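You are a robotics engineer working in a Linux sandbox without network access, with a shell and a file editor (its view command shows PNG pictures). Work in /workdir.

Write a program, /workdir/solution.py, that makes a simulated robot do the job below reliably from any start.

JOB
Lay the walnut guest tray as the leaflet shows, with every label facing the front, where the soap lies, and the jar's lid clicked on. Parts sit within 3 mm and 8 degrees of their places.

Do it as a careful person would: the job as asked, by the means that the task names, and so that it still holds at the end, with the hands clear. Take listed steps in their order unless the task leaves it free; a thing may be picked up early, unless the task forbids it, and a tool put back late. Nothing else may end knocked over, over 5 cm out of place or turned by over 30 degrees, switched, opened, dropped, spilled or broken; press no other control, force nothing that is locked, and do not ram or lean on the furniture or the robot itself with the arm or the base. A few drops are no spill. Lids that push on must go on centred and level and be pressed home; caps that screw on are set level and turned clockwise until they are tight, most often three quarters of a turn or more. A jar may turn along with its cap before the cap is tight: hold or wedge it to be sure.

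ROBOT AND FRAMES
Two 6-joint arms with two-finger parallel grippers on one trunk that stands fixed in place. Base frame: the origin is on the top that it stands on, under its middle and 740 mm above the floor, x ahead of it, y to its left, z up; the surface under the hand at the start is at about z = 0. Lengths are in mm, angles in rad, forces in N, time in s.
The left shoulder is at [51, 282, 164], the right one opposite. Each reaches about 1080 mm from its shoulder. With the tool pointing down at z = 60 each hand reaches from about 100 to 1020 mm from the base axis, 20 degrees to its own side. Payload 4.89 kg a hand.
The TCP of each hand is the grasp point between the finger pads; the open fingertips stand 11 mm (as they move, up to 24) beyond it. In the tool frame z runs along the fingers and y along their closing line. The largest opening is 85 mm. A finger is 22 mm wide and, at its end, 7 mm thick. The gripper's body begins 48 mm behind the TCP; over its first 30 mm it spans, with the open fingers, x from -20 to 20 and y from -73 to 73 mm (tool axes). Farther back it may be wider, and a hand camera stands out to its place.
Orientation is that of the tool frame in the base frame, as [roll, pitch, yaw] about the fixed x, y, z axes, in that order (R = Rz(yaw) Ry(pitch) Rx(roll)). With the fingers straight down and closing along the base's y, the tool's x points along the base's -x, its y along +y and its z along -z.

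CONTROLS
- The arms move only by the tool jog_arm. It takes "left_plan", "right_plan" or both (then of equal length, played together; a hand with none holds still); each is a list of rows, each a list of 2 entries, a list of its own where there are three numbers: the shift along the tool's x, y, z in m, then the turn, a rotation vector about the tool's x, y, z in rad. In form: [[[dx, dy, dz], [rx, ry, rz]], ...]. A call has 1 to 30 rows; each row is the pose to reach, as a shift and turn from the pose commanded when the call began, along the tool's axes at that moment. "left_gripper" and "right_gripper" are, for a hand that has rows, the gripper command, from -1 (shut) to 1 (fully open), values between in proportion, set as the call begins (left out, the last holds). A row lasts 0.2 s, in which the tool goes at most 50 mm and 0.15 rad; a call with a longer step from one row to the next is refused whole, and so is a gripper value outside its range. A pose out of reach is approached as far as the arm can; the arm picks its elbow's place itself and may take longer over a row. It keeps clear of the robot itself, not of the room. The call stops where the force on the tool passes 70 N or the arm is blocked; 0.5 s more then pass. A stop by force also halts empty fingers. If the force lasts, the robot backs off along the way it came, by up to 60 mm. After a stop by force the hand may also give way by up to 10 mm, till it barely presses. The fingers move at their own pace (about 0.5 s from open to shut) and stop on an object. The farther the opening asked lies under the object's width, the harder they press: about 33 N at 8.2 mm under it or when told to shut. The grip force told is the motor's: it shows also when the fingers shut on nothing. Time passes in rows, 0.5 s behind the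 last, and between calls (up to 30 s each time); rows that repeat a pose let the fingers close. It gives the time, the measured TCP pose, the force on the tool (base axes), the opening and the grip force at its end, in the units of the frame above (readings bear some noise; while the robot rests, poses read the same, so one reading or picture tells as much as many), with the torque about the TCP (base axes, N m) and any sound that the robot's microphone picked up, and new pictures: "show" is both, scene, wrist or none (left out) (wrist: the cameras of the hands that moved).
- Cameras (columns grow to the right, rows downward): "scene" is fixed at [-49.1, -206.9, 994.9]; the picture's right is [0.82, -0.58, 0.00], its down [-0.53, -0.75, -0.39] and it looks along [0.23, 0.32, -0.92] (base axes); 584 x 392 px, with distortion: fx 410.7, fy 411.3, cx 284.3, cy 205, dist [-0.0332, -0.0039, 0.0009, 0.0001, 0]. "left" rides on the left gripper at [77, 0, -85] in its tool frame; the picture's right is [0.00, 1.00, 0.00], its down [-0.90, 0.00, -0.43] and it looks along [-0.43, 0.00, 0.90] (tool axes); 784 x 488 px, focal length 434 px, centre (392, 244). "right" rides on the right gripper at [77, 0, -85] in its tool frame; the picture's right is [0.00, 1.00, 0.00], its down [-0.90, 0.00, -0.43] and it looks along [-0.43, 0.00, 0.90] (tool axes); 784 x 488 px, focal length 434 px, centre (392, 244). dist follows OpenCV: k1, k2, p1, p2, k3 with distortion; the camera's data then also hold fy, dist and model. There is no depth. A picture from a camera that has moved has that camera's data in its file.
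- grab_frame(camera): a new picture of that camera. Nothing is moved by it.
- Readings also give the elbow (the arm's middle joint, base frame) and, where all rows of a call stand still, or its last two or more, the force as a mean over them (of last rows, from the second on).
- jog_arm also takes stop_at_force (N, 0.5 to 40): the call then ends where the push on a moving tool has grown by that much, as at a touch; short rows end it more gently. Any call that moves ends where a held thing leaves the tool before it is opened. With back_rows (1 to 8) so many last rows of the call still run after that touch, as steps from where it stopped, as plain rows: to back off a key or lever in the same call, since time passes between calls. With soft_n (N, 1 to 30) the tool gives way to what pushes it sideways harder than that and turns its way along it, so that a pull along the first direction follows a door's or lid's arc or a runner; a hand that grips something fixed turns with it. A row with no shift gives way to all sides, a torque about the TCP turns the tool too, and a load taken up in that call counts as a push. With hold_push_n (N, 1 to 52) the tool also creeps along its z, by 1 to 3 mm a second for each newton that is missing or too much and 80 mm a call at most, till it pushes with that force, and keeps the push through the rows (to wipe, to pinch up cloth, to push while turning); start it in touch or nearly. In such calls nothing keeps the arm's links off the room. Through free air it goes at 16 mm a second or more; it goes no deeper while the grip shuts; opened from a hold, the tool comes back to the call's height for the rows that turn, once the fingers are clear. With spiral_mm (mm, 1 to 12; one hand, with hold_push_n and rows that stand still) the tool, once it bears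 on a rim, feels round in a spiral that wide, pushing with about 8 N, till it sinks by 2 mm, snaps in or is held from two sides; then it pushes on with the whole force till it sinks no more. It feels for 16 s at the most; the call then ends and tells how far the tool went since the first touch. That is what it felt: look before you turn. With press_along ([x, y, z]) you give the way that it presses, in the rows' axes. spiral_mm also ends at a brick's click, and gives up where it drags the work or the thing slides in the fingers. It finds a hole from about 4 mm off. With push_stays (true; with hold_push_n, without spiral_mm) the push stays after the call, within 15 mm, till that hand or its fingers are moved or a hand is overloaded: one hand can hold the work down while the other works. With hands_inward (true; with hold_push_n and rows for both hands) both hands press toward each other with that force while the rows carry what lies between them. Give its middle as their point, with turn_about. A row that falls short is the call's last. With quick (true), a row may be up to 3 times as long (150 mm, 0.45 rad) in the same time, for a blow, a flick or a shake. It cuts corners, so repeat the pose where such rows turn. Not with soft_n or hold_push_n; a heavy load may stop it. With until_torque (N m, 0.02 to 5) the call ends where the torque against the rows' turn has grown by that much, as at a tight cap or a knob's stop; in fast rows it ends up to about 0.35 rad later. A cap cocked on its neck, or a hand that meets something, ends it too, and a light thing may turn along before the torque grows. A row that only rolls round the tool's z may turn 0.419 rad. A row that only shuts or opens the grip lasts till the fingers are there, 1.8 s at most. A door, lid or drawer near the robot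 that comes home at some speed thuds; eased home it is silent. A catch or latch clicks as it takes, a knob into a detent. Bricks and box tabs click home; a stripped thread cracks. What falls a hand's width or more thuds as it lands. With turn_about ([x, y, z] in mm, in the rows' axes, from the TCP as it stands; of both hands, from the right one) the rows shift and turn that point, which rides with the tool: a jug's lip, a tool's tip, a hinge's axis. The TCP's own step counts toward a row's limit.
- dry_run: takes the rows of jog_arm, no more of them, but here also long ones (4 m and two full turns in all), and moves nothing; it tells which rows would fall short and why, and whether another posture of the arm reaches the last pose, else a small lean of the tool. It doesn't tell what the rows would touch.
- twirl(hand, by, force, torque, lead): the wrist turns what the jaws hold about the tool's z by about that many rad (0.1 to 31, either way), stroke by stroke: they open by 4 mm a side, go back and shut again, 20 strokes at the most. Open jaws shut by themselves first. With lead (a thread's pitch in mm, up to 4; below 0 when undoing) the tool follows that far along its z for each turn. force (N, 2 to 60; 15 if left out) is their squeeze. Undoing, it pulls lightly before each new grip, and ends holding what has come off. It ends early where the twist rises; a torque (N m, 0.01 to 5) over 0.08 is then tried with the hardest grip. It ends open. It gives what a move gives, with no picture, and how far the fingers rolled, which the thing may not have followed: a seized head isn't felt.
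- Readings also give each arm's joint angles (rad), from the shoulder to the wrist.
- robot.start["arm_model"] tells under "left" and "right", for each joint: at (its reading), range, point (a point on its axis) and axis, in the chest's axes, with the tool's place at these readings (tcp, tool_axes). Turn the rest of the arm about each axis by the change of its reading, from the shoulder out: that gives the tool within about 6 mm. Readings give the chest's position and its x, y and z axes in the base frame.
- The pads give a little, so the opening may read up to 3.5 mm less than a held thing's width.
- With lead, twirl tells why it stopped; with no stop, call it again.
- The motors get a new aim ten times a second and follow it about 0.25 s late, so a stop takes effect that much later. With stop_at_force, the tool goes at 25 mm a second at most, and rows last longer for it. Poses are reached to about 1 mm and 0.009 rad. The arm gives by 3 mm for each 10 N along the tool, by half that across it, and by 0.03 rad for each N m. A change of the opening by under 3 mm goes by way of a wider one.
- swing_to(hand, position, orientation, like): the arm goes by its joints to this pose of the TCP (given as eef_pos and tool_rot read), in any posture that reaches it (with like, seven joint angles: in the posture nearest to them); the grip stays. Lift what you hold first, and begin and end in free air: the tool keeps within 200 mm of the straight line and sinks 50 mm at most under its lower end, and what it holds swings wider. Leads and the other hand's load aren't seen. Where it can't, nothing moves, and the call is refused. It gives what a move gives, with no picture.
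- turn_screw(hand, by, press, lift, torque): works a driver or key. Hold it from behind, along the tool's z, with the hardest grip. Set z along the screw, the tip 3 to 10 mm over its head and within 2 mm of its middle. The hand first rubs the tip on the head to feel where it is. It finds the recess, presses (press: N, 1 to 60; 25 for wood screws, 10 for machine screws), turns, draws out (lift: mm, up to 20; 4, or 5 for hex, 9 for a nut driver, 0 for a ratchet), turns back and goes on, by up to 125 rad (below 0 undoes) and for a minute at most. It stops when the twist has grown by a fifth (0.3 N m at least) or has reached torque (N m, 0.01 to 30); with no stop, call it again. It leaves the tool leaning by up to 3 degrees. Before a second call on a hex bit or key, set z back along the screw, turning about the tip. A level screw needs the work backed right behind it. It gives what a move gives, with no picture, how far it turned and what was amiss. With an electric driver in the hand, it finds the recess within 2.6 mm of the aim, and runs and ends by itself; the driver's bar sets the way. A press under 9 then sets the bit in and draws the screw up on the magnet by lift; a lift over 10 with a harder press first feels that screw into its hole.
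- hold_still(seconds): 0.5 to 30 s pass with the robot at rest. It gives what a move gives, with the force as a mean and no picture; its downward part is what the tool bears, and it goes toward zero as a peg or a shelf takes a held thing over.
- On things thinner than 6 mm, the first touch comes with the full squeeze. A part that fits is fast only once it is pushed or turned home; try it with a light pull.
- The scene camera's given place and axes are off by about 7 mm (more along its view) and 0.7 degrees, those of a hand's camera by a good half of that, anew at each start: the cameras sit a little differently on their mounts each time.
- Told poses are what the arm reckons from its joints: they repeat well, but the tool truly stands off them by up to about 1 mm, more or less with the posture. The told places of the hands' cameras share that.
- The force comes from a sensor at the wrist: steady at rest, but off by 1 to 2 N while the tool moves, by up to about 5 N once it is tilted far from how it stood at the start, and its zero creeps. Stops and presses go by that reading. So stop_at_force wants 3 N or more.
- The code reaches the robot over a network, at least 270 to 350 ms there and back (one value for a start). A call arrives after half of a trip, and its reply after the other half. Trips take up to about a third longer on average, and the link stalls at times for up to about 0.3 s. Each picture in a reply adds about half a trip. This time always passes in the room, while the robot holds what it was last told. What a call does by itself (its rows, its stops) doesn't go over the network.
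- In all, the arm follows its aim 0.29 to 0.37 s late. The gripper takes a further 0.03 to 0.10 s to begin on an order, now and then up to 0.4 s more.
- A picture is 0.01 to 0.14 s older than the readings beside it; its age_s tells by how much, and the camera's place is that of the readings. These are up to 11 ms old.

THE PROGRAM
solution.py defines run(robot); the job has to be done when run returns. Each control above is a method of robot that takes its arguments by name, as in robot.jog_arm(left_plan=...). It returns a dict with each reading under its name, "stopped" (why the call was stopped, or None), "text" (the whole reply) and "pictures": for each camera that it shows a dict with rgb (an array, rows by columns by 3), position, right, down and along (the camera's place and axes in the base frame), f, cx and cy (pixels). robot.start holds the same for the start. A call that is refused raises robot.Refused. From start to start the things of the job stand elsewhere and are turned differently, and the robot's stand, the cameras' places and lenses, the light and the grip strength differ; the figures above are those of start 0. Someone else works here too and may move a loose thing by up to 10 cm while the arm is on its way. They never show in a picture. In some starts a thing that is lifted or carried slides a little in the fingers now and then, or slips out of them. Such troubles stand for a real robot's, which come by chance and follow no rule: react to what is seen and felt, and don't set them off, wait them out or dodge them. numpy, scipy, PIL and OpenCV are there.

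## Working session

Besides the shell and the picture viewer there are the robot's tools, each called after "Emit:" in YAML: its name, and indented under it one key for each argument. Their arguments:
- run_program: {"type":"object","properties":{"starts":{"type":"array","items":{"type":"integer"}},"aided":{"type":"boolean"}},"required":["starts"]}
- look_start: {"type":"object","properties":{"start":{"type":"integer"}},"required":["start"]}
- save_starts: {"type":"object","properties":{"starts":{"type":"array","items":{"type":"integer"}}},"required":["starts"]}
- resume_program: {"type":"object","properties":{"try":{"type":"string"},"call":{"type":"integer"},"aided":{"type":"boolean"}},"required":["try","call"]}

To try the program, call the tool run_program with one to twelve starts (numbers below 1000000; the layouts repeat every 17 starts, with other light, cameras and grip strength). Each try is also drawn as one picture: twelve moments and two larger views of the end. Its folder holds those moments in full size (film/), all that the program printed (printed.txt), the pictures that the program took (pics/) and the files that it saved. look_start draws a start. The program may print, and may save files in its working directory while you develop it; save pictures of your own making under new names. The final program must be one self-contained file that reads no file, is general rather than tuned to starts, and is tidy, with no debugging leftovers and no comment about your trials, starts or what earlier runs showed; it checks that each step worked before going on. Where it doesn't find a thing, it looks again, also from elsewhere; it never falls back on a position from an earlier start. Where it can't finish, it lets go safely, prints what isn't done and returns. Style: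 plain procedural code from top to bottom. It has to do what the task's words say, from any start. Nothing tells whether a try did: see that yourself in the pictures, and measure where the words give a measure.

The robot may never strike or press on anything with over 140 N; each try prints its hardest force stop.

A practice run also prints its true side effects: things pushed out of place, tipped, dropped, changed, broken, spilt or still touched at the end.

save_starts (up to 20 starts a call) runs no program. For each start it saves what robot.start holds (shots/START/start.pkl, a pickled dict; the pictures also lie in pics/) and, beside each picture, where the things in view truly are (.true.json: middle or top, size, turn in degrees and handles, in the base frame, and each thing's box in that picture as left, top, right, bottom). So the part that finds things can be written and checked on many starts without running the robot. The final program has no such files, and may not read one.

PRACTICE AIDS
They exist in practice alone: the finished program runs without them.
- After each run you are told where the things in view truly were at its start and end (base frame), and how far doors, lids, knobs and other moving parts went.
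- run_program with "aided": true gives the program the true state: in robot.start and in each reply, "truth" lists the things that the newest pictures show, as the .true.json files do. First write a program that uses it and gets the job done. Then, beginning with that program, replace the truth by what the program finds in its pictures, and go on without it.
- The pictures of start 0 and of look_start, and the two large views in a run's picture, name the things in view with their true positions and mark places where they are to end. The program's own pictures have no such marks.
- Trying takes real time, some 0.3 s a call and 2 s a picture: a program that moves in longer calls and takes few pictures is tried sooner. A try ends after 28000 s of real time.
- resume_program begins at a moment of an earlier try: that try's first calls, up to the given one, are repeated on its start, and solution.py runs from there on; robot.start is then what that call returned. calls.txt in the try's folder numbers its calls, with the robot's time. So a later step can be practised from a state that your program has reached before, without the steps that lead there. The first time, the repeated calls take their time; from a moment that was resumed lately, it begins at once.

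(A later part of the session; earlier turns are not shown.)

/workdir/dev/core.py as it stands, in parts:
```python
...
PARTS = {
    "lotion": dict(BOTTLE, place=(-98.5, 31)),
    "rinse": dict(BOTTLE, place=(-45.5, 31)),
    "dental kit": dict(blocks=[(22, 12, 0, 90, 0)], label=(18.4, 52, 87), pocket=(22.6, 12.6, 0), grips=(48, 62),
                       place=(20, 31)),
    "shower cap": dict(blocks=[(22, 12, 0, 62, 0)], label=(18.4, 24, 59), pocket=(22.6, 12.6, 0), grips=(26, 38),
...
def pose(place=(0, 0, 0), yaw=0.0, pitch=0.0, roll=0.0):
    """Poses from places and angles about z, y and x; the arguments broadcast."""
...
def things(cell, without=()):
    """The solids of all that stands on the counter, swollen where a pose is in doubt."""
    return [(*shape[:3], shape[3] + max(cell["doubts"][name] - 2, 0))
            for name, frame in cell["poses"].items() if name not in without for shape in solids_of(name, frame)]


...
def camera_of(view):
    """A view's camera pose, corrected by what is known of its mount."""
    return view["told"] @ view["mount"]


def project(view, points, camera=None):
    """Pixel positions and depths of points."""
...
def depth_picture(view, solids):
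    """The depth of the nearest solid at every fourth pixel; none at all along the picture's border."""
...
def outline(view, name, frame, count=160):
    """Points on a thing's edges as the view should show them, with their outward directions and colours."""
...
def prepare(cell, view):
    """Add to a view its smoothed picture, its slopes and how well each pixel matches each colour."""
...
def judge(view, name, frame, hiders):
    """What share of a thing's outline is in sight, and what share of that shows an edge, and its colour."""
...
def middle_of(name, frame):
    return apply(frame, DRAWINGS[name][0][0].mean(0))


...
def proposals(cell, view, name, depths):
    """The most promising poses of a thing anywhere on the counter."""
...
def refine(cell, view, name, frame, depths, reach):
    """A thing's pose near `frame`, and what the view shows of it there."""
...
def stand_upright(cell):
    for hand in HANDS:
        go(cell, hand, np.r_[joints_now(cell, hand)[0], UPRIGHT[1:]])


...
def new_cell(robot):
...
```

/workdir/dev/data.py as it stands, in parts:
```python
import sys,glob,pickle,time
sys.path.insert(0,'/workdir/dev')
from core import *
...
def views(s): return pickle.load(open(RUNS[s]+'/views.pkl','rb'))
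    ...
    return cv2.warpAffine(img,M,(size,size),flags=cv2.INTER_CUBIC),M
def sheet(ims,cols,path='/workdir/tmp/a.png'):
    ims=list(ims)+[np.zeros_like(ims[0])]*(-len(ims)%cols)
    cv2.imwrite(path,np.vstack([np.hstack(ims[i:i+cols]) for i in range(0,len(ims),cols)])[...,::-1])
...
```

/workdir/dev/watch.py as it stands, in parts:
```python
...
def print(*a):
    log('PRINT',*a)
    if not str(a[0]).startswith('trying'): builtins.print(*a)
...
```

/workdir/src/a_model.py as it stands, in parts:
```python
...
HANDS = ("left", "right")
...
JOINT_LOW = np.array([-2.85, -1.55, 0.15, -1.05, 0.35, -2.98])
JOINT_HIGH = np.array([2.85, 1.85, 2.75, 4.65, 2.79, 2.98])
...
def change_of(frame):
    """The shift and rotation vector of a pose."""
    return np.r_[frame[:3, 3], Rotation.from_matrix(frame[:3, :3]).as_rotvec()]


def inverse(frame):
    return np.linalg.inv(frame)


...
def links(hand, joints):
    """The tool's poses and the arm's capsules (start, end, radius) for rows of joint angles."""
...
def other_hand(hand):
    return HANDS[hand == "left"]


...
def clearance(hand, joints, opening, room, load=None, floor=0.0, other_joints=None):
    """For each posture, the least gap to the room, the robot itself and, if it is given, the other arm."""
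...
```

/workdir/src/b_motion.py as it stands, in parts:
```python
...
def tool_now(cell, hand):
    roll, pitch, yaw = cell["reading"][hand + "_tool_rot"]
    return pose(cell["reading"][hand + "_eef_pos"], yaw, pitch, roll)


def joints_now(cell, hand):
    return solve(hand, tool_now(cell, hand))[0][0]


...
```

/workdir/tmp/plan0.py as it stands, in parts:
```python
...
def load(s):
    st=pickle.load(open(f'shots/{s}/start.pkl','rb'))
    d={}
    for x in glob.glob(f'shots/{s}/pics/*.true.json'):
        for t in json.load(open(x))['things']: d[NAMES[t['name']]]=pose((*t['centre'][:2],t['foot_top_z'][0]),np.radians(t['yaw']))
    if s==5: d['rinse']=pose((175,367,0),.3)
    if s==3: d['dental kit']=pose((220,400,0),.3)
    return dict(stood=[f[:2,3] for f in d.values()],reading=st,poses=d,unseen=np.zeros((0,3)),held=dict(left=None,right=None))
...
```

```bash
cd /workdir; cat src/g_plan.py src/h_handle.py dev/watch.py
```

```text
# ---------------------------------------------------------------------------------- choosing grips

TILTS = (0.0, 0.3, -0.3, 0.55, -0.55, 0.8, -0.8)
FINGER_PLAY = 13.0
GRIP_GAP = 2.0


def is_round(name):
    return LOOKS_THE_SAME.get(name) == 0


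def place_of(cell, name):
    """Where a part belongs."""
    if name == "lid":
        return raised(cell["poses"]["jar"], JAR_HEIGHT - LID_PLUG)
    return cell["poses"]["tray"] @ pose((*PARTS[name]["place"], POCKET_FLOOR))


def grips(name, frame):
    """The ways to hold a part that rests at `frame`: tool poses in its frame, widths, and (yaw, tilt, tips' height)."""
    half_x, half_y = PARTS[name]["blocks"][0][:2]
    yaws = np.arange(0, 2 * np.pi, np.pi / (8 if is_round(name) else 2))
    ways = np.array(list(itertools.product(yaws, TILTS, PARTS[name]["grips"])))
    yaw, tilt, height = ways.T
    widths = 2 * np.where(np.abs(np.cos(yaw)) > 0.5, half_y, half_x)
    along, sideways = np.eye(3)[2], np.round(frame[2, :3]) * (1, 1, 0)
    pads = (height + 11 * np.abs(np.sin(tilt)) + 8 * np.cos(tilt))[:, None] * along
    pads += sideways * max(19 - np.abs(sideways) @ (half_x, half_y, 0), 0)
    tools = pose(pads, yaw, tilt) @ DOWN @ pose((8 - tip_reach(widths))[:, None] * along)
    if frame[2, 2] < -0.7:
        tools = pose(along * PARTS[name]["blocks"][0][3]) @ DOWN @ tools
    return tools, widths, ways


def column(tools, name, frame):
    """Tool poses from a hover, in which a part that rested at `frame` clears all others, down to the grip."""
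    hover = HOVER - min(apply(frame, hull_points(name))[:, 2].min(), 12)
    return np.stack([raised(tools, height) for height in (hover, 65, 35, 15, 0)], -3)


def grip_gaps(cell, hand, name, frame, in_part, widths):
    """For grips of a part at `frame`, the least gap on the way down to each; -1 where there is no way."""
    tools = frame @ in_part
    joints, reachable = postures(hand, column(tools, name, frame), swing_range(cell, hand))
    joints, reachable = joints.reshape(len(tools), -1, 6), reachable.reshape(len(tools), -1).all(1)
    reachable &= (np.ptp(joints[..., 5], axis=1) < 1) & (tools[:, 2, 2] < -0.5)
    room, gaps = ENVELOPE + things(cell, [name]), np.full(len(tools), -1.0)
    for width in np.unique(widths[reachable]):
        chosen = reachable & (widths == width)
        around = clearance(hand, joints[chosen].reshape(-1, 6), width + FINGER_PLAY, room).reshape(chosen.sum(), -1)
        balls = hand_balls(width + FINGER_PLAY)
        own = distance(apply(tools[chosen], balls[:, :3]), solids_of(name, frame)) - balls[:, 3]
        gaps[chosen] = np.where(own.min(1) > 3, (around - (8, 4, 2, 0, 0)).min(1), -1)
    return gaps


def room_beside(cell, hand, name, frame, grip, width):
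    """How much room the other arm can leave for a grip."""
    options = stand_by(cell, hand, solve(hand, column(frame @ grip, name, frame))[0], width + FINGER_PLAY)
    return options[0][0] if options else 0


def grip_table(cell, name, frame, choice):
    """A pose of a part, a choice of grips, and for each hand the gaps of these grips; those that failed have none."""
    gaps = {hand: grip_gaps(cell, hand, name, frame, *choice[:2]) for hand in HANDS}
    for hand, tool in cell["failed"].get(name, []):
        gaps[hand][np.abs((frame @ choice[0] - tool)[:, :3] * (1, 1, 1, 0.01)).max((1, 2)) < 0.2] = -1
    return frame, choice, gaps


def best_grip(cell, name, start, goal):
    """The best hand and grip to take a part from one pose to another, given as grip tables, or None."""
    in_part, widths, ways = start[1]
    options, plans = [], []
    for hand in HANDS:
        for first, second in itertools.product(*(np.flatnonzero(table[2][hand] > GRIP_GAP) for table in (start, goal))):
            if first == second or (is_round(name) and start[0][2, 2] > 0.7 and (ways[first, 1:] == ways[second, 1:]).all()):
                cost = 3 / start[2][hand][first] + 3 / goal[2][hand][second] + 2 * ways[first, 1] ** 2 + ways[first, 2] / 100
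                options.append((cost + 40 * cell["errors"][hand], hand, first, second))
    for cost, hand, first, second in sorted(options)[:30]:
        if plans and cost > min(plan["cost"] for plan in plans):
            break
        room = min(room_beside(cell, hand, name, table[0], in_part[index], widths[first])
                   for table, index in ((start, first), (goal, second)))
        if room > 0:
            plans.append(dict(hand=hand, grip=in_part[first], width=widths[first], cost=cost + 12 / room - 0.4))
    return min(plans, key=lambda plan: plan["cost"], default=None)


def free_spots(cell, name, turn=np.eye(4)):
    """Poses on the open counter between the things, where a part can be set down for a new grip."""
    x, y = np.mgrid[-60:400:15, -400:400:15].reshape(2, -1)
    spots = np.c_[x, y, np.full(len(x), 3.0)]
    counter = cv2.convexHull(np.array(cell["stood"], np.float32))
    spots = spots[[cv2.pointPolygonTest(counter, (float(x), float(y)), False) >= 0 for x, y, _ in spots]]
    solids = things(cell, [name]) + MAST + PEDESTALS["left"] + PEDESTALS["right"]
    low, high = distance(spots, solids, 70), distance(spots + (0, 0, 60), solids, 110)
    room = np.minimum(low + 40, high) * (low > np.linalg.norm(apply(turn, hull_points(name))[:, :2], axis=1).max() + 8)
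    chosen = []
    for index in np.argsort(-room)[:np.count_nonzero(room)]:
        if all(np.linalg.norm(spots[index] - spot) > 45 for spot in chosen):
            chosen.append(spots[index])
    return [pose((*spot[:2], 0), yaw) @ turn for spot in chosen[:8] for yaw in np.arange(0, 2 * np.pi, np.pi / 3)]


def plan_move(cell, name):
    """A hand and grip that take a part to its place, or else to a spot from which another grip does better."""
    frame = cell["poses"][name]
    choice, upright = grips(name, frame), grips(name, np.eye(4))
    start, plans = grip_table(cell, name, frame, choice), []
    if frame[2, 2] < -0.7:
        spots = free_spots(cell, name, grounded(name, lying_ways(name)[0][0]))
        return next((dict(plan, spot=spot) for spot in spots for plan in [
            best_grip(cell, name, start, grip_table(cell, name, spot, choice))] if plan), None)
    goal = grip_table(cell, name, place_of(cell, name), upright)
    direct = frame[2, 2] > 0.7 and best_grip(cell, name, start, goal)
    if direct:
        plans.append(direct)
    for spot in free_spots(cell, name):
        if len(plans) > 5 or (direct and direct["cost"] < 2.4):
            break
        there = grip_table(cell, name, spot, choice)
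        first = best_grip(cell, name, start, there)
        second = first and best_grip(cell, name, there if frame[2, 2] > 0.7 else grip_table(cell, name, spot, upright), goal)
        if second:
            plans.append(dict(first, cost=first["cost"] + second["cost"] + 0.3, spot=spot))
    return min(plans, key=lambda plan: plan["cost"], default=None)


# ---------------------------------------------------------------------------------- handling

SQUEEZE = 9.0
LAST_LOOK = 45.0
TOLERANCE, TURN_TOLERANCE = 3.0, np.radians(8)


def downward(cell, hand):
    """Straight down, in the tool's axes."""
    return (-tool_now(cell, hand)[2, :3]).tolist()


def descend(cell, hand, goal):
    """Go to a pose among the things, where nothing should be touched."""
    if slide(cell, hand, goal, stop_at_force=8):
        raise Trouble("the %s hand met something" % hand)


def take(cell, name, plan):
    """Grip a part as planned, if it is still where it was, and lift it."""
    hand, grip, width, planned = plan["hand"], plan["grip"], plan["width"], cell["poses"][name]
    attempt = (hand, planned @ grip)
    cell["failed"].setdefault(name, []).append(attempt)
    if not travel(cell, hand, column(planned @ grip, name, planned), width + FINGER_PLAY):
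        raise Trouble("there is no clear way to the %s" % name)
    for height in (LAST_LOOK, 0):
        look(cell, hand)
        frame = cell["poses"].get(name)
        if name not in cell["examined"] or gap_between(name, planned, frame) > 6:
            cell["examined"].discard(name)
            raise Trouble("the %s has been moved" % name)
        if grip_gaps(cell, hand, name, frame, grip[None], np.array([width]))[0] < 0.5:
            raise Trouble("there is too little room beside the %s" % name)
        descend(cell, hand, raised(frame @ grip, height))
    settle(cell, hand, frame @ grip)
    set_opening(cell, hand, width - SQUEEZE, 5)
    if abs(opening_now(cell, hand) - width + 1) > 3.5:
        set_opening(cell, hand, max(width, opening_now(cell, hand)) + FINGER_PLAY)
        cell["examined"].discard(name)
        raise Trouble("the fingers did not close on the %s" % name)
    cell["failed"][name].pop()
    cell["held"][hand], cell["last seen"][name] = (name, inverse(grip)), cell["poses"].pop(name)
    rise(cell, hand)


def carry(cell, hand, goal):
    """Bring a held part over a pose; gives the turn with which it came, as a round part may have any, or None."""
    name, in_hand = cell["held"][hand]
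    width = held_width(cell, hand)
    turns = pose(yaw=np.arange(16 if is_round(name) else 1) * np.pi / 8)
    choice = turns @ inverse(in_hand)
    gaps = grip_gaps(cell, hand, name, goal, choice, np.full(len(turns), width))
    for index in np.argsort(-gaps)[:np.count_nonzero(gaps > 0.5)]:
        if travel(cell, hand, column(goal @ choice[index], name, goal)):
            return turns[index]
        cell["failed"].setdefault(name, []).append((hand, goal @ choice[index]))
    return None


def let_go(cell, hand, frame):
    """Open the fingers round a part that rests at `frame`, and leave it."""
    name, width = cell["held"][hand][0], held_width(cell, hand)
    cell["held"][hand] = None
    set_pose(cell, name, frame, 2.0)
    set_opening(cell, hand, width + FINGER_PLAY - 3)
    rise(cell, hand)


def set_down(cell, hand, spot):
    """Stand a held part on a free spot, if there is a way there."""
    turn = carry(cell, hand, spot)
    if turn is None:
        return False
    look(cell, hand)
    name, in_hand = cell["held"][hand]
    tool = spot @ turn @ inverse(in_hand)
    slide(cell, hand, raised(tool, 8), stop_at_force=4) or slide(cell, hand, raised(tool, -10), 2.0, stop_at_force=4)
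    let_go(cell, hand, spot @ turn)
    if name not in look(cell, hand)["shown"]:
        cell["examined"].discard(name)
    return True


def aim(cell, hand, turn):
    """The tool's pose that puts a held part in its place, from one picture of both the part and the guest tray."""
    view = look(cell, hand)
    name, in_hand = cell["held"][hand]
    hiders, known = things(cell, ["tray"]), cell["poses"]["tray"]
    tray = flattened("tray", known, fit([view], "tray", known, hiders, (2, 2, 0.5, 0.001, 0.001, 0.02), None, (8, 6, 4, 3, 2, 2)))
    if judge(view, "tray", tray, hiders)[1] > 0.6:
        set_pose(cell, "tray", tray, 1.5)
    return place_of(cell, name) @ turn @ inverse(in_hand)


def put_in_place(cell, hand):
    """Lower a held part into its place, feeling for the hole if it lands on the rim."""
    name = cell["held"][hand][0]
    depth = LID_PLUG if name == "lid" else TRAY_TOP - POCKET_FLOOR
    for _ in range(3):
        expected = place_of(cell, name)
        turn = carry(cell, hand, expected)
        if turn is None:
            raise Trouble("there is no clear way to the place of the %s" % name)
        tool = aim(cell, hand, turn)
        if gap_between(name, expected, place_of(cell, name)) < 6:
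            break
    for radius in (3, 4, 6):
        slide(cell, hand, raised(tool, depth + 6), stop_at_force=6)
        tool = aim(cell, hand, turn)
        settle(cell, hand, raised(tool, depth + 4))
        touched = slide(cell, hand, raised(tool, -9), 2.0, stop_at_force=4)
        if touched and tool_now(cell, hand)[2, 3] - tool[2, 3] > 0.55 * depth:
            jog(cell, hand, [tool_now(cell, hand)] * 2, hold_push_n=8, spiral_mm=radius, press_along=downward(cell, hand))
        if tool_now(cell, hand)[2, 3] - tool[2, 3] < 0.55 * depth:
            let_go(cell, hand, place_of(cell, name) @ turn)
            cell["placed"].add(name)
            return
    raise Trouble("the %s does not go into its place" % name)


def is_in_place(cell, view, name):
    """Whether a view shows a laid part in its place, with its label to the front; None if it cannot tell."""
    goal, hiders = place_of(cell, name), things(cell, [name])
    if judge(view, name, goal, hiders)[0] < 0.35:
        return None
    frame = fit([view], name, goal, hiders, (1, 1, 2, 0.01, 0.01, 0.02), None, (6, 5, 4, 3, 2, 2))
    _, edges, colour = judge(view, name, frame, hiders)
    error = change_of(inverse(goal) @ frame)
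    if "label" in PARTS[name] and label_evidence(cell, [view], name, frame) < -0.6:
        return False
    if edges > 0.6 and np.linalg.norm(error[:3]) < TOLERANCE and np.linalg.norm(error[3:]) < TURN_TOLERANCE:
        return True
    return False if edges < 0.45 or colour < 0.1 or np.linalg.norm(error[:3]) > 1.5 * TOLERANCE else None


def confirm(cell, names, view=None):
    """Look until each of these laid parts is seen in its place, or twice seen not to be; those count as lost."""
    votes, headings = dict.fromkeys(names, 0), []
    for _ in range(6):
        for name in list(votes) if view else []:
            verdict = is_in_place(cell, view, name)
            votes[name] += verdict is False
            if votes[name] == 2:
                lose(cell, name, place_of(cell, name))
            if verdict or votes[name] == 2:
                del votes[name]
        if not votes:
            return
        frames = {name: place_of(cell, name) for name in votes}
        middle = np.mean([middle_of(name, frame) for name, frame in frames.items()], axis=0)

        def worth(view):
            shares = [in_sight(view, apply(frame, hull_points(name)), things(cell, [name])).mean() + (
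                label_in_sight(cell, view, name, frame)[1] if "label" in PARTS[name] else 0) for name, frame in frames.items()]
            ray = unit(camera_of(view)[:3, 3] - middle)
            return 2 * np.mean(shares) + 2 * min([np.linalg.norm(ray - heading) for heading in headings] + [0.5])

        hands = [hand for hand in HANDS if cell["errors"][hand] == min(cell["errors"].values())] or HANDS
        view = go_and_look(cell, [option for hand in hands for option in viewpoints(cell, hand, middle, (260, 330))], worth)
        headings += [unit(camera_of(view)[:3, 3] - middle)] if view else []


def press_lid(cell):
    """Press the lid home with shut fingertips on its middle, until it clicks."""
    lid = place_of(cell, "lid")
    yaw, tilt = np.array(list(itertools.product(np.arange(16) * np.pi / 8, TILTS[:5]))).T
    tips = np.c_[11 * np.sign(tilt), np.zeros(len(tilt)), np.full(len(tilt), -tip_reach(0))]
    choice = pose((0, 0, PARTS["lid"]["blocks"][0][3] + 5), yaw, tilt) @ DOWN @ pose(tips)
    options = [(3 / gap + 4 * tilt[index] ** 2 + length_of([joints_now(cell, hand), solve(hand, lid @ choice[index])[0][0]]) / 5000,
                hand, index) for hand in HANDS
               for index, gap in enumerate(grip_gaps(cell, hand, "lid", lid, choice, np.zeros(len(choice)))) if gap > GRIP_GAP]
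    for _, hand, index in sorted(options)[:12]:
        if not travel(cell, hand, column(lid @ choice[index], "lid", lid), 0):
            continue
        descend(cell, hand, raised(lid @ choice[index], 6))
        slide(cell, hand, raised(lid @ choice[index], -9), 2.0, stop_at_force=4)
        for push in (10, 15, 22, 30, 40):
            jog(cell, hand, [tool_now(cell, hand)] * 4, hold_push_n=push, press_along=downward(cell, hand))
            if has_clicked(cell) and push > 10:
                break
        rise(cell, hand)
        return


def has_clicked(cell):
    return any("snap" in sound or "click" in sound for sound in cell["heard"])


def recover(cell):
    """After trouble: both hands empty and above the things."""
    for hand in HANDS:
        try:
            rise(cell, hand)
            if cell["held"][hand]:
                name, in_hand = cell["held"][hand]
                if not any(set_down(cell, hand, spot) for spot in free_spots(cell, name) + [cell["last seen"][name]]):
                    slide(cell, hand, raised(tool_now(cell, hand), -1.5 * HOVER), 5.0, stop_at_force=4)
                    let_go(cell, hand, tool_now(cell, hand) @ in_hand)
                    lose(cell, name, cell["poses"][name])
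        except (Trouble, cell["robot"].Refused) as trouble:
            print("while recovering:", trouble)


def lay(cell, name):
    """Bring one part to its place, in as many moves as that takes."""
    for _ in range(10):
        if name in cell["placed"] or (name == "lid" and "jar" not in cell["placed"]):
            return
        try:
            lost = [part for part in cell["fallen"] if part not in cell["poses"] and part not in cell["given up"]]
            if not search(cell, lost):
                cell["given up"].update(part for part in lost if part not in cell["poses"])
            if name not in cell["poses"]:
                return
            calibrate_cameras(cell)
            if name not in cell["examined"]:
                examine(cell, name)
            plan = plan_move(cell, name)
            if plan is None:
                cell["examined"].discard(name)
                cell["failed"].pop(name, None)
                raise Trouble("no grip takes the %s to its place" % name)
            take(cell, name, plan)
            if "spot" not in plan:
                cell["heard"].clear()
                put_in_place(cell, plan["hand"])
                confirm(cell, [name], look(cell, plan["hand"]))
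            elif not set_down(cell, plan["hand"], plan["spot"]):
                raise Trouble("there is no clear way to set the %s down" % name)
        except (Trouble, cell["robot"].Refused) as trouble:
            print("trying again:", trouble)
            recover(cell)


def stand_upright(cell):
    for hand in HANDS:
        go(cell, hand, np.r_[joints_now(cell, hand)[0], UPRIGHT[1:]])


def survey(cell):
    """Find all the things; tells whether the guest tray is among them."""
    study(cell, new_view(cell, "scene", cell["robot"].start["pictures"]["scene"]))
    stand_upright(cell)
    look(cell, "scene")
    search(cell, THINGS)
    cell["floor"] = OVER_THINGS
    cell["stood"] = [frame[:2, 3] for frame in cell["poses"].values()]
    return "tray" in cell["poses"]


def new_cell(robot):
    cameras = HANDS + ("scene",)
    return {"robot": robot, "reading": robot.start, "heard": [], "random": np.random.default_rng(0),
            "mounts": {camera: np.eye(4) for camera in cameras}, "errors": dict.fromkeys(cameras, UNCALIBRATED),
            "tints": {camera: [] for camera in cameras}, "floor": LEAFLET_TOP + 20, "unseen": counter_grid(),
            "poses": {}, "doubts": {}, "last seen": {}, "fallen": {}, "failed": {}, "held": dict.fromkeys(HANDS),
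            "examined": set(), "placed": set(), "given up": set()}


def run(robot):
    cell, clicked = new_cell(robot), False
    try:
        for _ in range(3 if survey(cell) else 0):
            for name in PARTS:
                if name not in cell["placed"]:
                    lay(cell, name)
            if "lid" in cell["placed"] and not clicked:
                press_lid(cell)
                clicked = has_clicked(cell)
            confirm(cell, [name for name in PARTS if name in cell["placed"]])
            clicked &= "lid" in cell["placed"]
            if clicked and len(cell["placed"]) == len(PARTS):
                break
        stand_upright(cell)
    except (Trouble, robot.Refused) as trouble:
        print("stopping:", trouble)
        recover(cell)
    undone = ["the %s is not in its place" % name for name in PARTS if name not in cell["placed"]]
    undone += [] if clicked else ["the lid is not clicked on"]
    print("Not done: " + "; ".join(undone) if undone else "The guest tray is laid.")
import pickle,time,traceback,builtins,functools
NAMES={'walnut guest tray':'tray','body lotion bottle':'lotion','mouth rinse bottle':'rinse','dental kit carton':'dental kit','shower cap carton':'shower cap','wrapped face soap':'soap','cotton pad jar':'jar','bamboo jar lid':'lid','guest tray leaflet':'leaflet','white supply tray':'supply'}
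LOG=open('log.txt','w'); KEEP=[]; CUR={}
np.set_printoptions(suppress=True,precision=2,linewidth=170)
def log(*a): builtins.print(*a,file=LOG,flush=True)
def print(*a):
    log('PRINT',*a)
    if not str(a[0]).startswith('trying'): builtins.print(*a)
class Spy:
    def __init__(s,robot): s.r=robot; s.start=robot.start; s.Refused=robot.Refused; s.n=0; s.last=robot.start.get('truth')
    def __getattr__(s,n):
        def f(**k):
            o=getattr(s.r,n)(**k); s.n+=1
            if n not in ('grab_frame','dry_run'):
                odd=[l for l in o['text'].split('\n') if not re.match(r'(clock|left_|right_|chest|left joints|right joints|head pan|stops so|truth|hardest press)',l) and 'by as much as was asked' not in l]
                if odd: log('  !',s.n,o['clock'],odd)
            if o.get('pictures'): s.last=o.get('truth')
            if 'spiral_mm' in k: log('  SPIRAL',k['spiral_mm'])
            return o
        return f
STACK=[]
def traced(name,show=lambda r:''):
    g=globals(); inner=g[name]
    def f(cell,*a,**k):
        STACK.append(name); t=time.process_time()
        try:
            r=inner(cell,*a,**k)
            log(' '*len(STACK)+name,*[x for x in a if isinstance(x,str)],'->',show(r),'| call',cell['robot'].n,'clock',cell['reading']['clock'],'cpu',round(time.process_time()-t))
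            return r
        finally: STACK.pop()
    g[name]=f
for n_ in('examine','take','put_in_place','confirm','press_lid','recover','survey'): traced(n_)
for n_ in('calibrate','set_down'): traced(n_,str)
traced('plan_move',lambda p:p and (p['hand'],round(float(p['cost']),2),'tilt',round(float(np.arccos(min(1,abs(p['grip'][2,2])))),2),p['spot'][:3,3] if 'spot' in p else ''))
_study,_lose,_place,_mount,_run,_new=study,lose,is_in_place,solve_mount,run,new_cell
def study(cell,view):
    before=dict(cell['poses']); held=dict(cell['held']); again='truth' in view
    if not again:
        view['truth']=cell['robot'].last
        KEEP.append({k:v for k,v in view.items() if k not in('rgb','shown')}|dict(jpg=cv2.imencode('.png',view['rgb'])[1],mount=view['mount'].copy(),blockers=list(view['blockers']),stack=list(STACK),call=cell['robot'].n,tints={k:v[:1500] for k,v in cell['tints'].items() if k==view['camera']},cell={k:(v.copy() if hasattr(v,'copy') else v) for k,v in cell.items() if k in('poses','doubts','fallen','placed','held','errors','examined','last seen')}))
    _study(cell,view); notes=[]
    for n,f in cell['poses'].items():
        if n not in before: notes.append(f'+{n}{f[:3,3].round()}'+('' if f[2,2]>.9 else 'LYING'))
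        elif np.linalg.norm(f[:3,3]-before[n][:3,3])>max(8,2*KEEP[-1]['cell']['doubts'].get(n,0)): notes.append(f'MOVED {n}{(f-before[n])[:3,3].round()}')
    for h,x in held.items():
        if x and cell['held'][h] and h==view['camera']: notes.append(f"held{change_of(cell['held'][h][1]@inverse(x[1]))[:3].round(1)}"+('' if x[0] in view['shown'] else 'UNSEEN'))
    for t in view['truth'] or []:
        n=NAMES.get(t['name'])
        if n in view['shown'] and n in cell['poses']:
            e=np.linalg.norm(cell['poses'][n][:2,3]-t['centre'][:2])
            if t['tilt']<5 and e>2.5+1.5*cell['doubts'][n]: notes.append(f"ERR {n} {e:.0f}/{cell['doubts'][n]:.0f}")
            if n in cell['examined'] and 'label' in PARTS[n] and t['tilt']<5 and abs((np.degrees(yaw_of(cell['poses'][n]))-t['yaw']+180)%360-180)>6: notes.append(f"YAWERR {n} {np.degrees(yaw_of(cell['poses'][n])):.0f} {t['yaw']}")
    log('      view',len(KEEP)-1,'again' if again else '',view['camera'][0],STACK[-1:],''.join(n[:2] for n in view['shown']),*notes)
    return view
def lose(cell,name,frame): log('  LOSE',name,frame[:3,3]); _lose(cell,name,frame)
def is_in_place(cell,view,name):
    r=_place(cell,view,name)
    if not r: log('      inplace',name,r)
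    return r
def solve_mount(cell,views,name):
    r=_mount(cell,views,name); log('      mount',change_of(r[0])*(1,1,1,57,57,57),'miss',r[2]); return r
def run(robot):
    try: _run(Spy(robot))
    except Exception as e: log(traceback.format_exc()); builtins.print('EXC',repr(e)[:150])
    pickle.dump(KEEP,open('views.pkl','wb'))
```

```bash
cd /workdir; cut -c1-400 runs/015_start0/log.txt | head -2; tail -8 runs/015_start0/calls.txt | cut -c1-700; echo; tail -5 runs/015_start12/calls.txt | cut -c1-300; ls shots | head -30; python - <<'E'
import pickle
s=pickle.load(open('shots/0/start.pkl','rb'))
for h in ('left','right'):
    m=s['arm_model'][h]
    print(m if not isinstance(m,dict) else {k:v for k,v in m.items()})
E
```

```text
      view 0  s ['survey'] letrsurideshlo +leaflet[482.  20.   0.] +tray[ 152. -143.    0.] +supply[162. 194.  -0.] +rinse[322.  -8.   0.] +dental kit[-39. 240.   0.] +shower cap[288. 154.   0.] +lotion[307. 334.   0.]
      view 1  s ['survey'] letrsuridesh
65 189.0 s jog_arm
66 191.5 s jog_arm
67 192.9 s hold_still
68 193.2 s grab_frame
69 199.7 s jog_arm
70 204.3 s jog_arm
71 211.5 s jog_arm
72 213.2 s jog_arm

55 192.0 s jog_arm
56 193.3 s hold_still
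57 193.7 s grab_frame
58 201.0 s jog_arm
59 203.8 s jog_arm
0
1
10
11
12
13
14
15
16
2
3
4
5
6
7
8
9
{'at': [0.0672, -0.08744, 0.0, 1.83085, 1.74358, 1.57045, 0.06562], 'range': [[-2.96706, 2.96706], [-1.65806, 1.95477], [0.0, 0.0], [0.03491, 2.86234], [-1.15192, 4.76475], [-2.96706, 2.96706], [-3.05433, 3.05433]], 'point': [[60.0, 420.0, 0.0], [50.7, 282.3, 0.0], [50.7, 282.3, 0.0], [22.5, 415.5, 423.4], [407.8, 389.6, 356.1], [399.3, 262.9, 356.1], [499.1, 256.2, 256.1]], 'axis': [[0.0, 0.0, -1.0], [0.0671, 0.9977, 0.0], [0.0, 0.0, 0.0], [0.0671, 0.9977, 0.0], [-0.0671, -0.9977, 0.0], [0.9977, -0.0671, 0.0002], [-0.0002, 0.0003, 1.0]], 'slides': [False, False, False, False, False, False, False], 'tcp': [499.1, 256.1, 114.1], 'tool_axes': [[-1.0, 0.0014, -0.0002], [0.0014, 1.0, -0.0003], [0.0002, -0.0003, -1.0]]}
{'at': [0.14085, -0.02862, 0.0, 1.61181, 1.58301, 1.5708, 0.14102], 'range': [[-2.96706, 2.96706], [-1.65806, 1.95477], [0.0, 0.0], [0.03491, 2.86234], [-1.15192, 4.76475], [-2.96706, 2.96706], [-3.05433, 3.05433]], 'point': [[60.0, -420.0, 0.0], [40.6, -283.4, 0.0], [40.6, -283.4, 0.0], [47.0, -414.8, 424.9], [435.1, -359.7, 420.0], [417.3, -234.0, 420.0], [516.2, -220.0, 319.9]], 'axis': [[0.0, 0.0, 1.0], [-0.1404, 0.9901, 0.0], [0.0, 0.0, 0.0], [-0.1404, 0.9901, 0.0], [0.1404, -0.9901, 0.0], [-0.9901, -0.1404, 0.0003], [-0.0003, 0.0, -1.0]], 'slides': [False, False, False, False, False, False, False], 'tcp': [516.2, -219.9, 177.9], 'tool_axes': [[-1.0, 0.0002, 0.0003], [0.0002, 1.0, 0.0], [-0.0003, 0.0, -1.0]]}
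```

View /workdir/runs/015_start0/film.png

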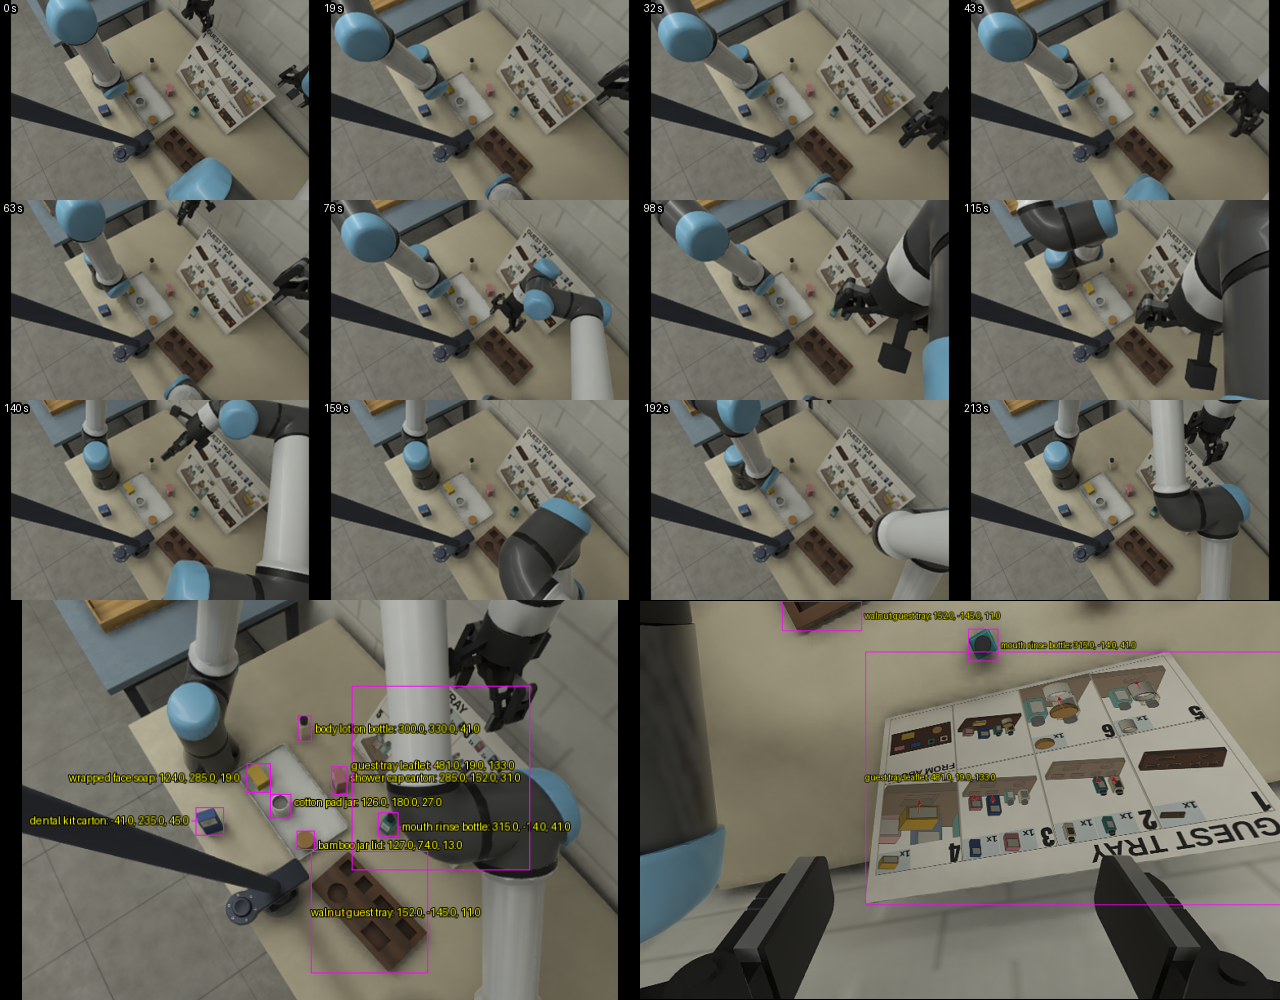

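```bash
cd /workdir; cat dev/build.py; cat dev/data.py | head -80; cat > dev/rep.py <<'E'
"""Replay saved views of a run."""
import os,sys,glob,pickle
os.environ['OMP_NUM_THREADS']='1';os.environ['OPENBLAS_NUM_THREADS']='1'
sys.path.insert(0,'/workdir/dev')
from core import *
import core
np.set_printoptions(suppress=True,precision=2,linewidth=170)
NAMES={'walnut guest tray':'tray','body lotion bottle':'lotion','mouth rinse bottle':'rinse','dental kit carton':'dental kit','shower cap carton':'shower cap','wrapped face soap':'soap','cotton pad jar':'jar','bamboo jar lid':'lid','guest tray leaflet':'leaflet','white supply tray':'supply'}
class R: start={}
def load(run):
    return pickle.load(open(glob.glob(f'/workdir/runs/{run}/views.pkl')[0],'rb'))
def get(keep,i,prep=True):
    k=keep[i]; v=dict(k); v['rgb']=cv2.imdecode(k['jpg'],1); v['shown']={}; v['blockers']=list(k['blockers'])
    cell=new_cell(R); cell.update({a:(b.copy() if hasattr(b,'copy') else b) for a,b in k['cell'].items()})
    cell['tints'].update({a:list(b) for a,b in k['tints'].items()})
    if prep: prepare(cell,v)
    return cell,v
def truth(v):
    out={}
    for t in v['truth'] or []:
        n=NAMES.get(t['name'])
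        if n:
            h={'tray':10.5,'supply':7,'leaflet':133}.get(n) or max(b[3] for b in PARTS[n]['blocks'])/2
            out[n]=pose(np.array(t['centre'])-(0,0,h),np.radians(t['yaw'])) if t['tilt']<20 else None
    return out
def draw(v,frames,img=None,colour=(255,0,0),scale=1):
    img=cv2.resize(v['rgb'],None,fx=scale,fy=scale,interpolation=cv2.INTER_CUBIC) if img is None else img
    for n,f in frames.items():
        if f is None: continue
        p,o,_=outline(v,n,f,120)
        if len(p)==0: continue
        for (x,y),d in zip(*project(v,p)):
            if d>20 and abs(x)<5000 and abs(y)<5000: cv2.circle(img,(int((x+.5)*scale),int((y+.5)*scale)),1 if scale>2 else 0,colour,-1)
    return img
def crop(v,img,n,f,r=60,scale=1,size=240):
    (x,y),_=project(v,middle_of(n,f)); 
    return cv2.resize(cv2.getRectSubPix(img,(2*r*scale,2*r*scale),(float(x*scale),float(y*scale))),(size,size),interpolation=cv2.INTER_AREA)
def text(img,s,y=14):
    cv2.putText(img,s,(3,y),0,.45,(0,0,0),3);cv2.putText(img,s,(3,y),0,.45,(255,255,0),1); return img
def sheet(imgs,cols,path='/workdir/tmp/a.png'):
    h=max(i.shape[0] for i in imgs);w=max(i.shape[1] for i in imgs)
    out=np.zeros((-(-len(imgs)//cols)*h,cols*w,3),np.uint8)
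    for k,i in enumerate(imgs): out[k//cols*h:k//cols*h+i.shape[0],k%cols*w:k%cols*w+i.shape[1]]=i
    cv2.imwrite(path,out[...,::-1])
E
cat > tmp/t1.py <<'E'
import sys; sys.path.insert(0,'dev')
from rep import *
imgs=[]
for run in ('015_start0','015_start12'):
  keep=load(run)
  for i in range(len(keep)):
    cell,v=get(keep,i); T=truth(v)
    for n in ('lid',):
        if T.get(n) is None: continue
        f=T[n]
        depths=np.minimum(depth_picture(v,v['blockers']),depth_picture(v,things(cell,[n])))
        s=refine(cell,v,n,f,depths,12)
        pr=proposals(cell,v,n,depths)
        print(run,i,v['camera'],np.array(judge(v,n,s['fitted'],things(cell,[n]))),s['shown'],[round(np.linalg.norm((p-f)[:2,3])) for p in pr],round(np.linalg.norm(camera_of(v)[:3,3]-f[:3,3])))
        imgs.append(text(crop(v,draw(v,{n:s['fitted']},scale=3),n,f,40,3,200),f'{i}'))
sheet(imgs,7)
E
python tmp/t1.py
```

```text
import sys,glob
src=''.join(open(f).read() for f in sorted(glob.glob('/workdir/src/*.py')))
open('/workdir/dev/core.py','w').write(src)
for t in sys.argv[1:]: src+='\n\n'+open(t).read()
open('/workdir/solution.py','w').write(src)
import sys,glob,pickle,time
sys.path.insert(0,'/workdir/dev')
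from core import *
np.set_printoptions(suppress=True,precision=2,linewidth=170)
NAMES={'walnut guest tray':'tray','body lotion bottle':'lotion','mouth rinse bottle':'rinse','dental kit carton':'dental kit','shower cap carton':'shower cap','wrapped face soap':'soap','cotton pad jar':'jar','bamboo jar lid':'lid','guest tray leaflet':'leaflet','white supply tray':'supply'}
RUNS={int(d.split('start')[1]):d for d in sorted(glob.glob('/workdir/runs/01[012]_start*'))}
def views(s): return pickle.load(open(RUNS[s]+'/views.pkl','rb'))
def truth(v): return {NAMES[t['name']]:pose((t['centre'][0],t['centre'][1],t['foot_top_z'][0]),np.radians(t['yaw'])) for t in v['truth'] if t['name'] in NAMES and t['tilt']<10}
def crop(v,centre,half,size,img=None):
    img=v['rgb'] if img is None else img
    M=np.array([[size/2/half,0,0],[0,size/2/half,0]]); M[:,2]=size/2-0.5-np.array(centre)*size/2/half
    return cv2.warpAffine(img,M,(size,size),flags=cv2.INTER_CUBIC),M
def sheet(ims,cols,path='/workdir/tmp/a.png'):
    ims=list(ims)+[np.zeros_like(ims[0])]*(-len(ims)%cols)
    cv2.imwrite(path,np.vstack([np.hstack(ims[i:i+cols]) for i in range(0,len(ims),cols)])[...,::-1])
def fake_cell(): return dict(poses={},doubts={n:1 for n in THINGS},fallen={},placed=set(),examined=set(),held=dict(left=None,right=None),errors=dict(left=.004,right=.004,scene=.025),**{'last seen':{}},tints={n:[] for n in HANDS+('scene',)})
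def hiders_of(T,name): return [s for n,f in T.items() if n!=name for s in solids_of(n,f)]
def draw(v,name,frame,img,M=None,col=(255,0,0),hiders=()):
    P,o,_=outline(v,name,frame,300); P=P[in_sight(v,P+o,hiders)]; p=project(v,P)[0]
    if M is not None: p=p@M[:,:2].T+M[:,2]
    for x,y in p: cv2.circle(img,(int(x*16),int(y*16)),8,col,-1,cv2.LINE_AA,4)
FREE=(10,10,10,.03,.03,.1)
def scatter(panels,path='/workdir/tmp/a.png',size=300):
    ims=[]
    for title,pts in panels.items():
        im=np.full((size+20,size+20,3),255,np.uint8)
        for k in range(11): im[10+k*size//10,10:-10]=im[10:-10,10+k*size//10]=220
        for x,y,r,c in pts: cv2.circle(im,(10+int(np.clip(x,0,1)*size),10+int((1-np.clip(y,0,1))*size)),int(r),c,1,cv2.LINE_AA)
        cv2.putText(im,title,(14,28),0,.6,(0,0,0)); ims.append(im)
    sheet(ims,5,path)
015_start0 0 scene [1.   0.9  0.94] True [8, 384, 341, 363] 1044
015_start0 1 scene [0. 0. 0.] False [] 1044
015_start0 2 left [0. 0. 0.] False [] 576
015_start0 3 right [0.53 1.   0.92] True [] 731
015_start0 4 right [0. 0. 0.] False [] 759
015_start0 5 right [0.51 0.98 0.69] True [] 519
015_start0 6 left [0.16 0.95 0.88] False [] 549
015_start0 7 right [0.52 0.97 0.99] True [] 319
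015_start0 8 left [0.41 0.94 0.86] True [] 655
015_start0 9 right [0.53 0.92 0.89] True [] 471
015_start0 10 left [0.3  1.   0.88] False [] 738
015_start0 11 right [0.58 0.99 0.47] True [] 648
015_start0 12 right [0.75 0.96 0.86] True [] 547
015_start0 13 right [0.26 0.97 0.67] False [] 555
015_start0 14 right [0. 0. 0.] False [] 854
015_start0 15 left [0.53 0.97 0.92] True [] 769
015_start0 16 left [0.24 0.65 0.  ] False [] 666
015_start12 0 scene [1.   0.98 0.92] True [15, 298, 314, 376] 1130
015_start12 1 scene [0. 0. 0.] False [298, 314, 376, 352] 1130
015_start12 2 right [0. 0. 0.] False [] 521
015_start12 3 right [0.54 0.98 0.92] True [] 503
015_start12 4 right [1.   0.92 0.96] True [] 651
015_start12 5 left [0. 0. 0.] False [] 676
015_start12 6 right [0. 0. 0.] False [346] 461
015_start12 7 left [0. 0. 0.] False [] 715
015_start12 8 left [0.5  1.   0.95] True [] 751
015_start12 9 left [0.5  1.   0.84] True [] 603
015_start12 10 left [0. 0. 0.] False [] 548
015_start12 11 left [0. 0. 0.] False [] 906
015_start12 12 left [0. 0. 0.] False [289, 258, 289, 254] 531
015_start12 13 right [0. 0. 0.] False [312, 378, 386, 350] 438
015_start12 14 right [0. 0. 0.] False [368, 335, 339, 371] 491
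```

View /workdir/runs/015_start12/film.png

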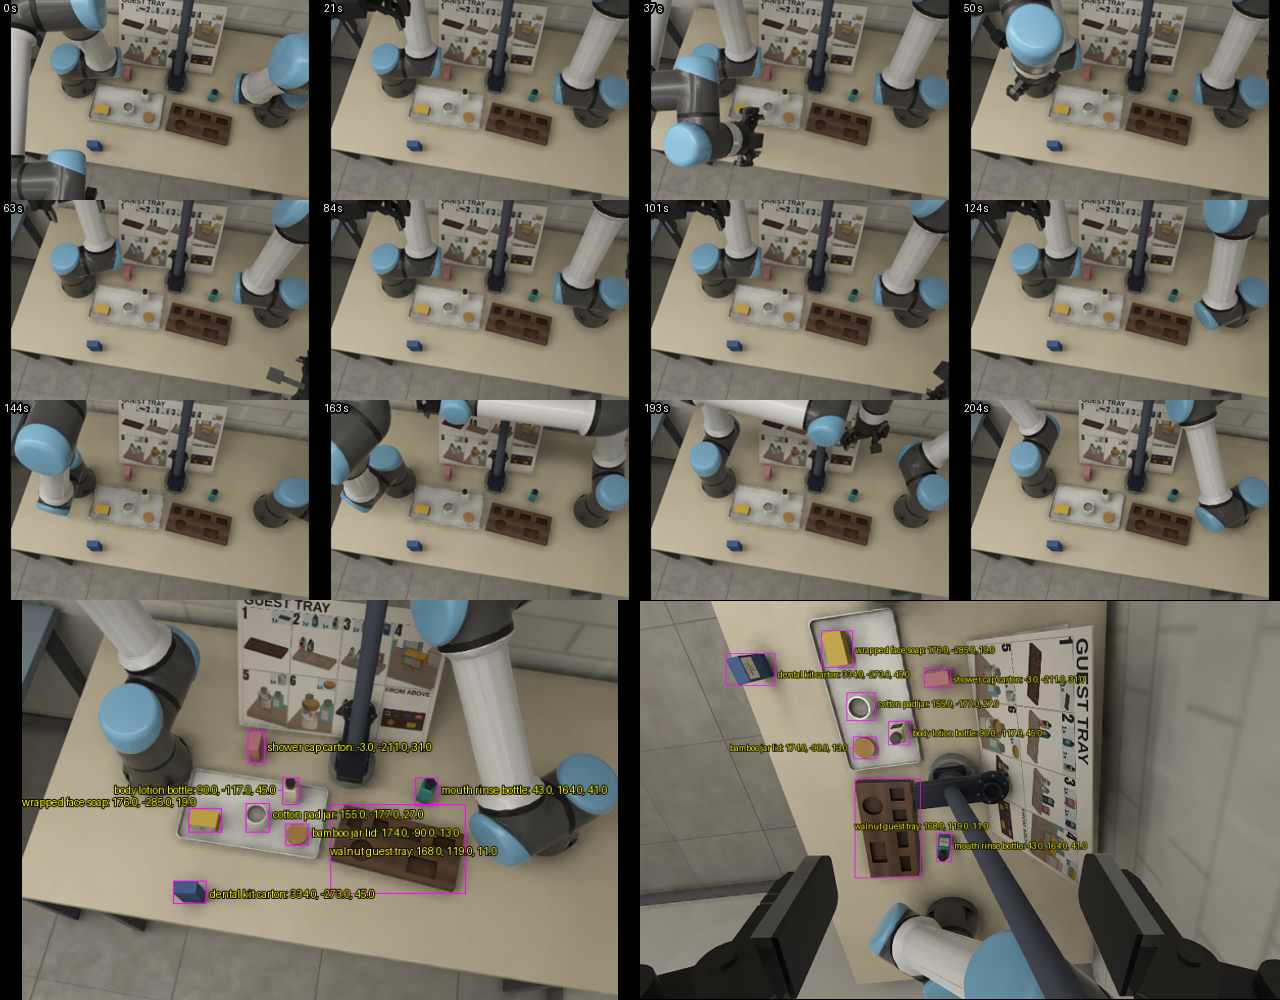

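```bash
cd /workdir; ls runs/015_start12/film runs/015_start12/pics | head -40; grep -h "meet the robot" runs/*/log.txt | cut -c1-220 | head; ls dev tmp
```

```text
runs/015_start12/film:
00_0s.png
01_21s.png
02_37s.png
03_50s.png
04_63s.png
05_84s.png
06_101s.png
07_124s.png
08_144s.png
09_163s.png
10_193s.png
11_204s.png

runs/015_start12/pics:
000_left.json
000_left.png
000_right.json
000_right.png
000_scene.json
000_scene.png
006_scene.json
006_scene.png
010_right.json
010_right.png
015_right.json
015_right.png
020_right.json
020_right.png
026_left.json
026_left.png
032_right.json
032_right.png
037_left.json
037_left.png
042_left.json
042_left.png
047_left.json
047_left.png
051_left.json
  ! 57 142.0 ["left hand out of reach, approached as far as the arm can: row 22 (row 22: the arm would meet the robot's body; short by 4.0 mm and 0.017 rad)"]
  ! 78 133.8 ["right hand out of reach, approached as far as the arm can: row 11 (row 11: the arm would meet the robot's body; short by 22.0 mm and 0.035 rad)", 'hardest press of base, trunk or arm so far: 55 N']
  ! 112 186.8 ["right hand out of reach, approached as far as the arm can: row 4 (row 4: the arm would meet the robot's body; short by 30.0 mm and 0.0 rad)", 'hardest press of base, trunk or arm so far: 76 N']
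  ! 152 257.1 ["right hand out of reach, approached as far as the arm can: row 13 (row 13: the arm would meet the robot's body; short by 5.0 mm and 0.0 rad)", 'hardest press of base, trunk or arm so far: 76 N']
  ! 156 264.0 ["right hand out of reach, approached as far as the arm can: row 4 (row 4: the arm would meet the robot's body; short by 18.0 mm and 0.0 rad)", 'hardest press of base, trunk or arm so far: 76 N']
  ! 255 437.0 ["right hand out of reach, approached as far as the arm can: row 10 (row 10: the arm would meet the robot's body; short by 11.0 mm and 0.017 rad)", 'hardest press of base, trunk or arm so far: 76 N']
  ! 289 490.9 ["right hand out of reach, approached as far as the arm can: row 6 (row 6: the arm would meet the robot's body; short by 6.0 mm and 0.0 rad)", 'hardest press of base, trunk or arm so far: 76 N']
  ! 59 203.8 ["left hand out of reach, approached as far as the arm can: row 9 (row 9: the arm would meet the robot's body; short by 37.0 mm and 0.07 rad)"]
dev:
__pycache__
aided1.py
build.py
collect.py
core.py
data.py
digest.py
kin.py
probe.py
rep.py
spy.py
topdown.py
watch.py

tmp:
a.png
b.png
cal.py
col.py
col2.py
det.pkl
det.py
det2.py
h.py
h2.py
j.py
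lab.py
lab2.py
leaf.py
m.py
m0.png
m1.png
m2.png
mounts.pkl
plan0.py
r16.py
r3.py
rel.py
t.py
t1.py
trk.pkl
trk.py
trk2.py
v.py
```

```bash
cd /workdir; cat > dev/probe2.py <<'E'
import pickle
def run(robot):
    cell=new_cell(robot); stand_upright(cell)
    rng=np.random.default_rng(1); out=[]
    for trial in range(500):
        hand=HANDS[trial%2]; start=joints_now(cell,hand)
        while True:
            goal=rng.uniform((-0.6,-0.9,0.6,-0.7,0.7,-2.8),(2.0,1.0,2.75,0.7,2.4,2.8)); goal[3]=goal[1]+goal[2]-goal[3]
            if not ((goal>JOINT_LOW)&(goal<JOINT_HIGH)).all(): continue
            path=np.linspace(start,goal,31)[1:]
            if links(hand,path)[0][:,2,3].min()<30: continue
            if clearance(hand,path,85,[],None,-100,joints_now(cell,other_hand(hand))).min()<25: break
        origin=inverse(tool_now(cell,hand))
        ch=[change_of(origin@t) for t in links(hand,path)[0]]
        try: text=robot.dry_run(**{hand+'_plan':[[(c[:3]/1000).tolist(),c[3:].tolist()] for c in ch]})['text']
        except robot.Refused as e: text='REFUSED '+str(e)
        out.append((hand,path,joints_now(cell,other_hand(hand)),text))
    pickle.dump(out,open('probe.pkl','wb'))
E
python dev/build.py dev/probe2.py
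```

```text
(no output)
```

Emit:
run_program:
  starts: [0]
  aided: true

```text
start 0: the program ran to its end; ended at 197 s after 502 calls; force stops 0; side effects: none; picture: runs/016_start0/film.png
truly, at the start (base frame, mm): walnut guest tray middle [152.0, -145.0, 11.0], turned -83.0 degrees; body lotion bottle middle [300.0, 330.0, 41.0], turned 166.0 degrees; mouth rinse bottle middle [315.0, -14.0, 41.0], turned -77.0 degrees; dental kit carton middle [-41.0, 235.0, 45.0], turned -16.0 degrees; shower cap carton middle [285.0, 152.0, 31.0], turned -109.0 degrees; wrapped face soap middle [124.0, 285.0, 19.0], turned -90.0 degrees; cotton pad jar middle [126.0, 180.0, 27.0], turned -90.0 degrees; bamboo jar lid middle [127.0, 74.0, 13.0], turned 79.0 degrees; guest tray leaflet middle [481.0, 19.0, 133.0], turned -92.0 degrees; white supply tray middle [160.0, 190.0, 7.0], turned -90.0 degrees
truly, at the end (base frame, mm): walnut guest tray middle [152.0, -145.0, 11.0], turned -83.0 degrees; body lotion bottle middle [300.0, 330.0, 41.0], turned 166.0 degrees; mouth rinse bottle middle [315.0, -14.0, 41.0], turned -77.0 degrees; dental kit carton middle [-41.0, 235.0, 45.0], turned -16.0 degrees; shower cap carton middle [285.0, 152.0, 31.0], turned -109.0 degrees; wrapped face soap middle [124.0, 285.0, 19.0], turned -90.0 degrees; cotton pad jar middle [126.0, 180.0, 27.0], turned -90.0 degrees; bamboo jar lid middle [127.0, 74.0, 13.0], turned 79.0 degrees
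```

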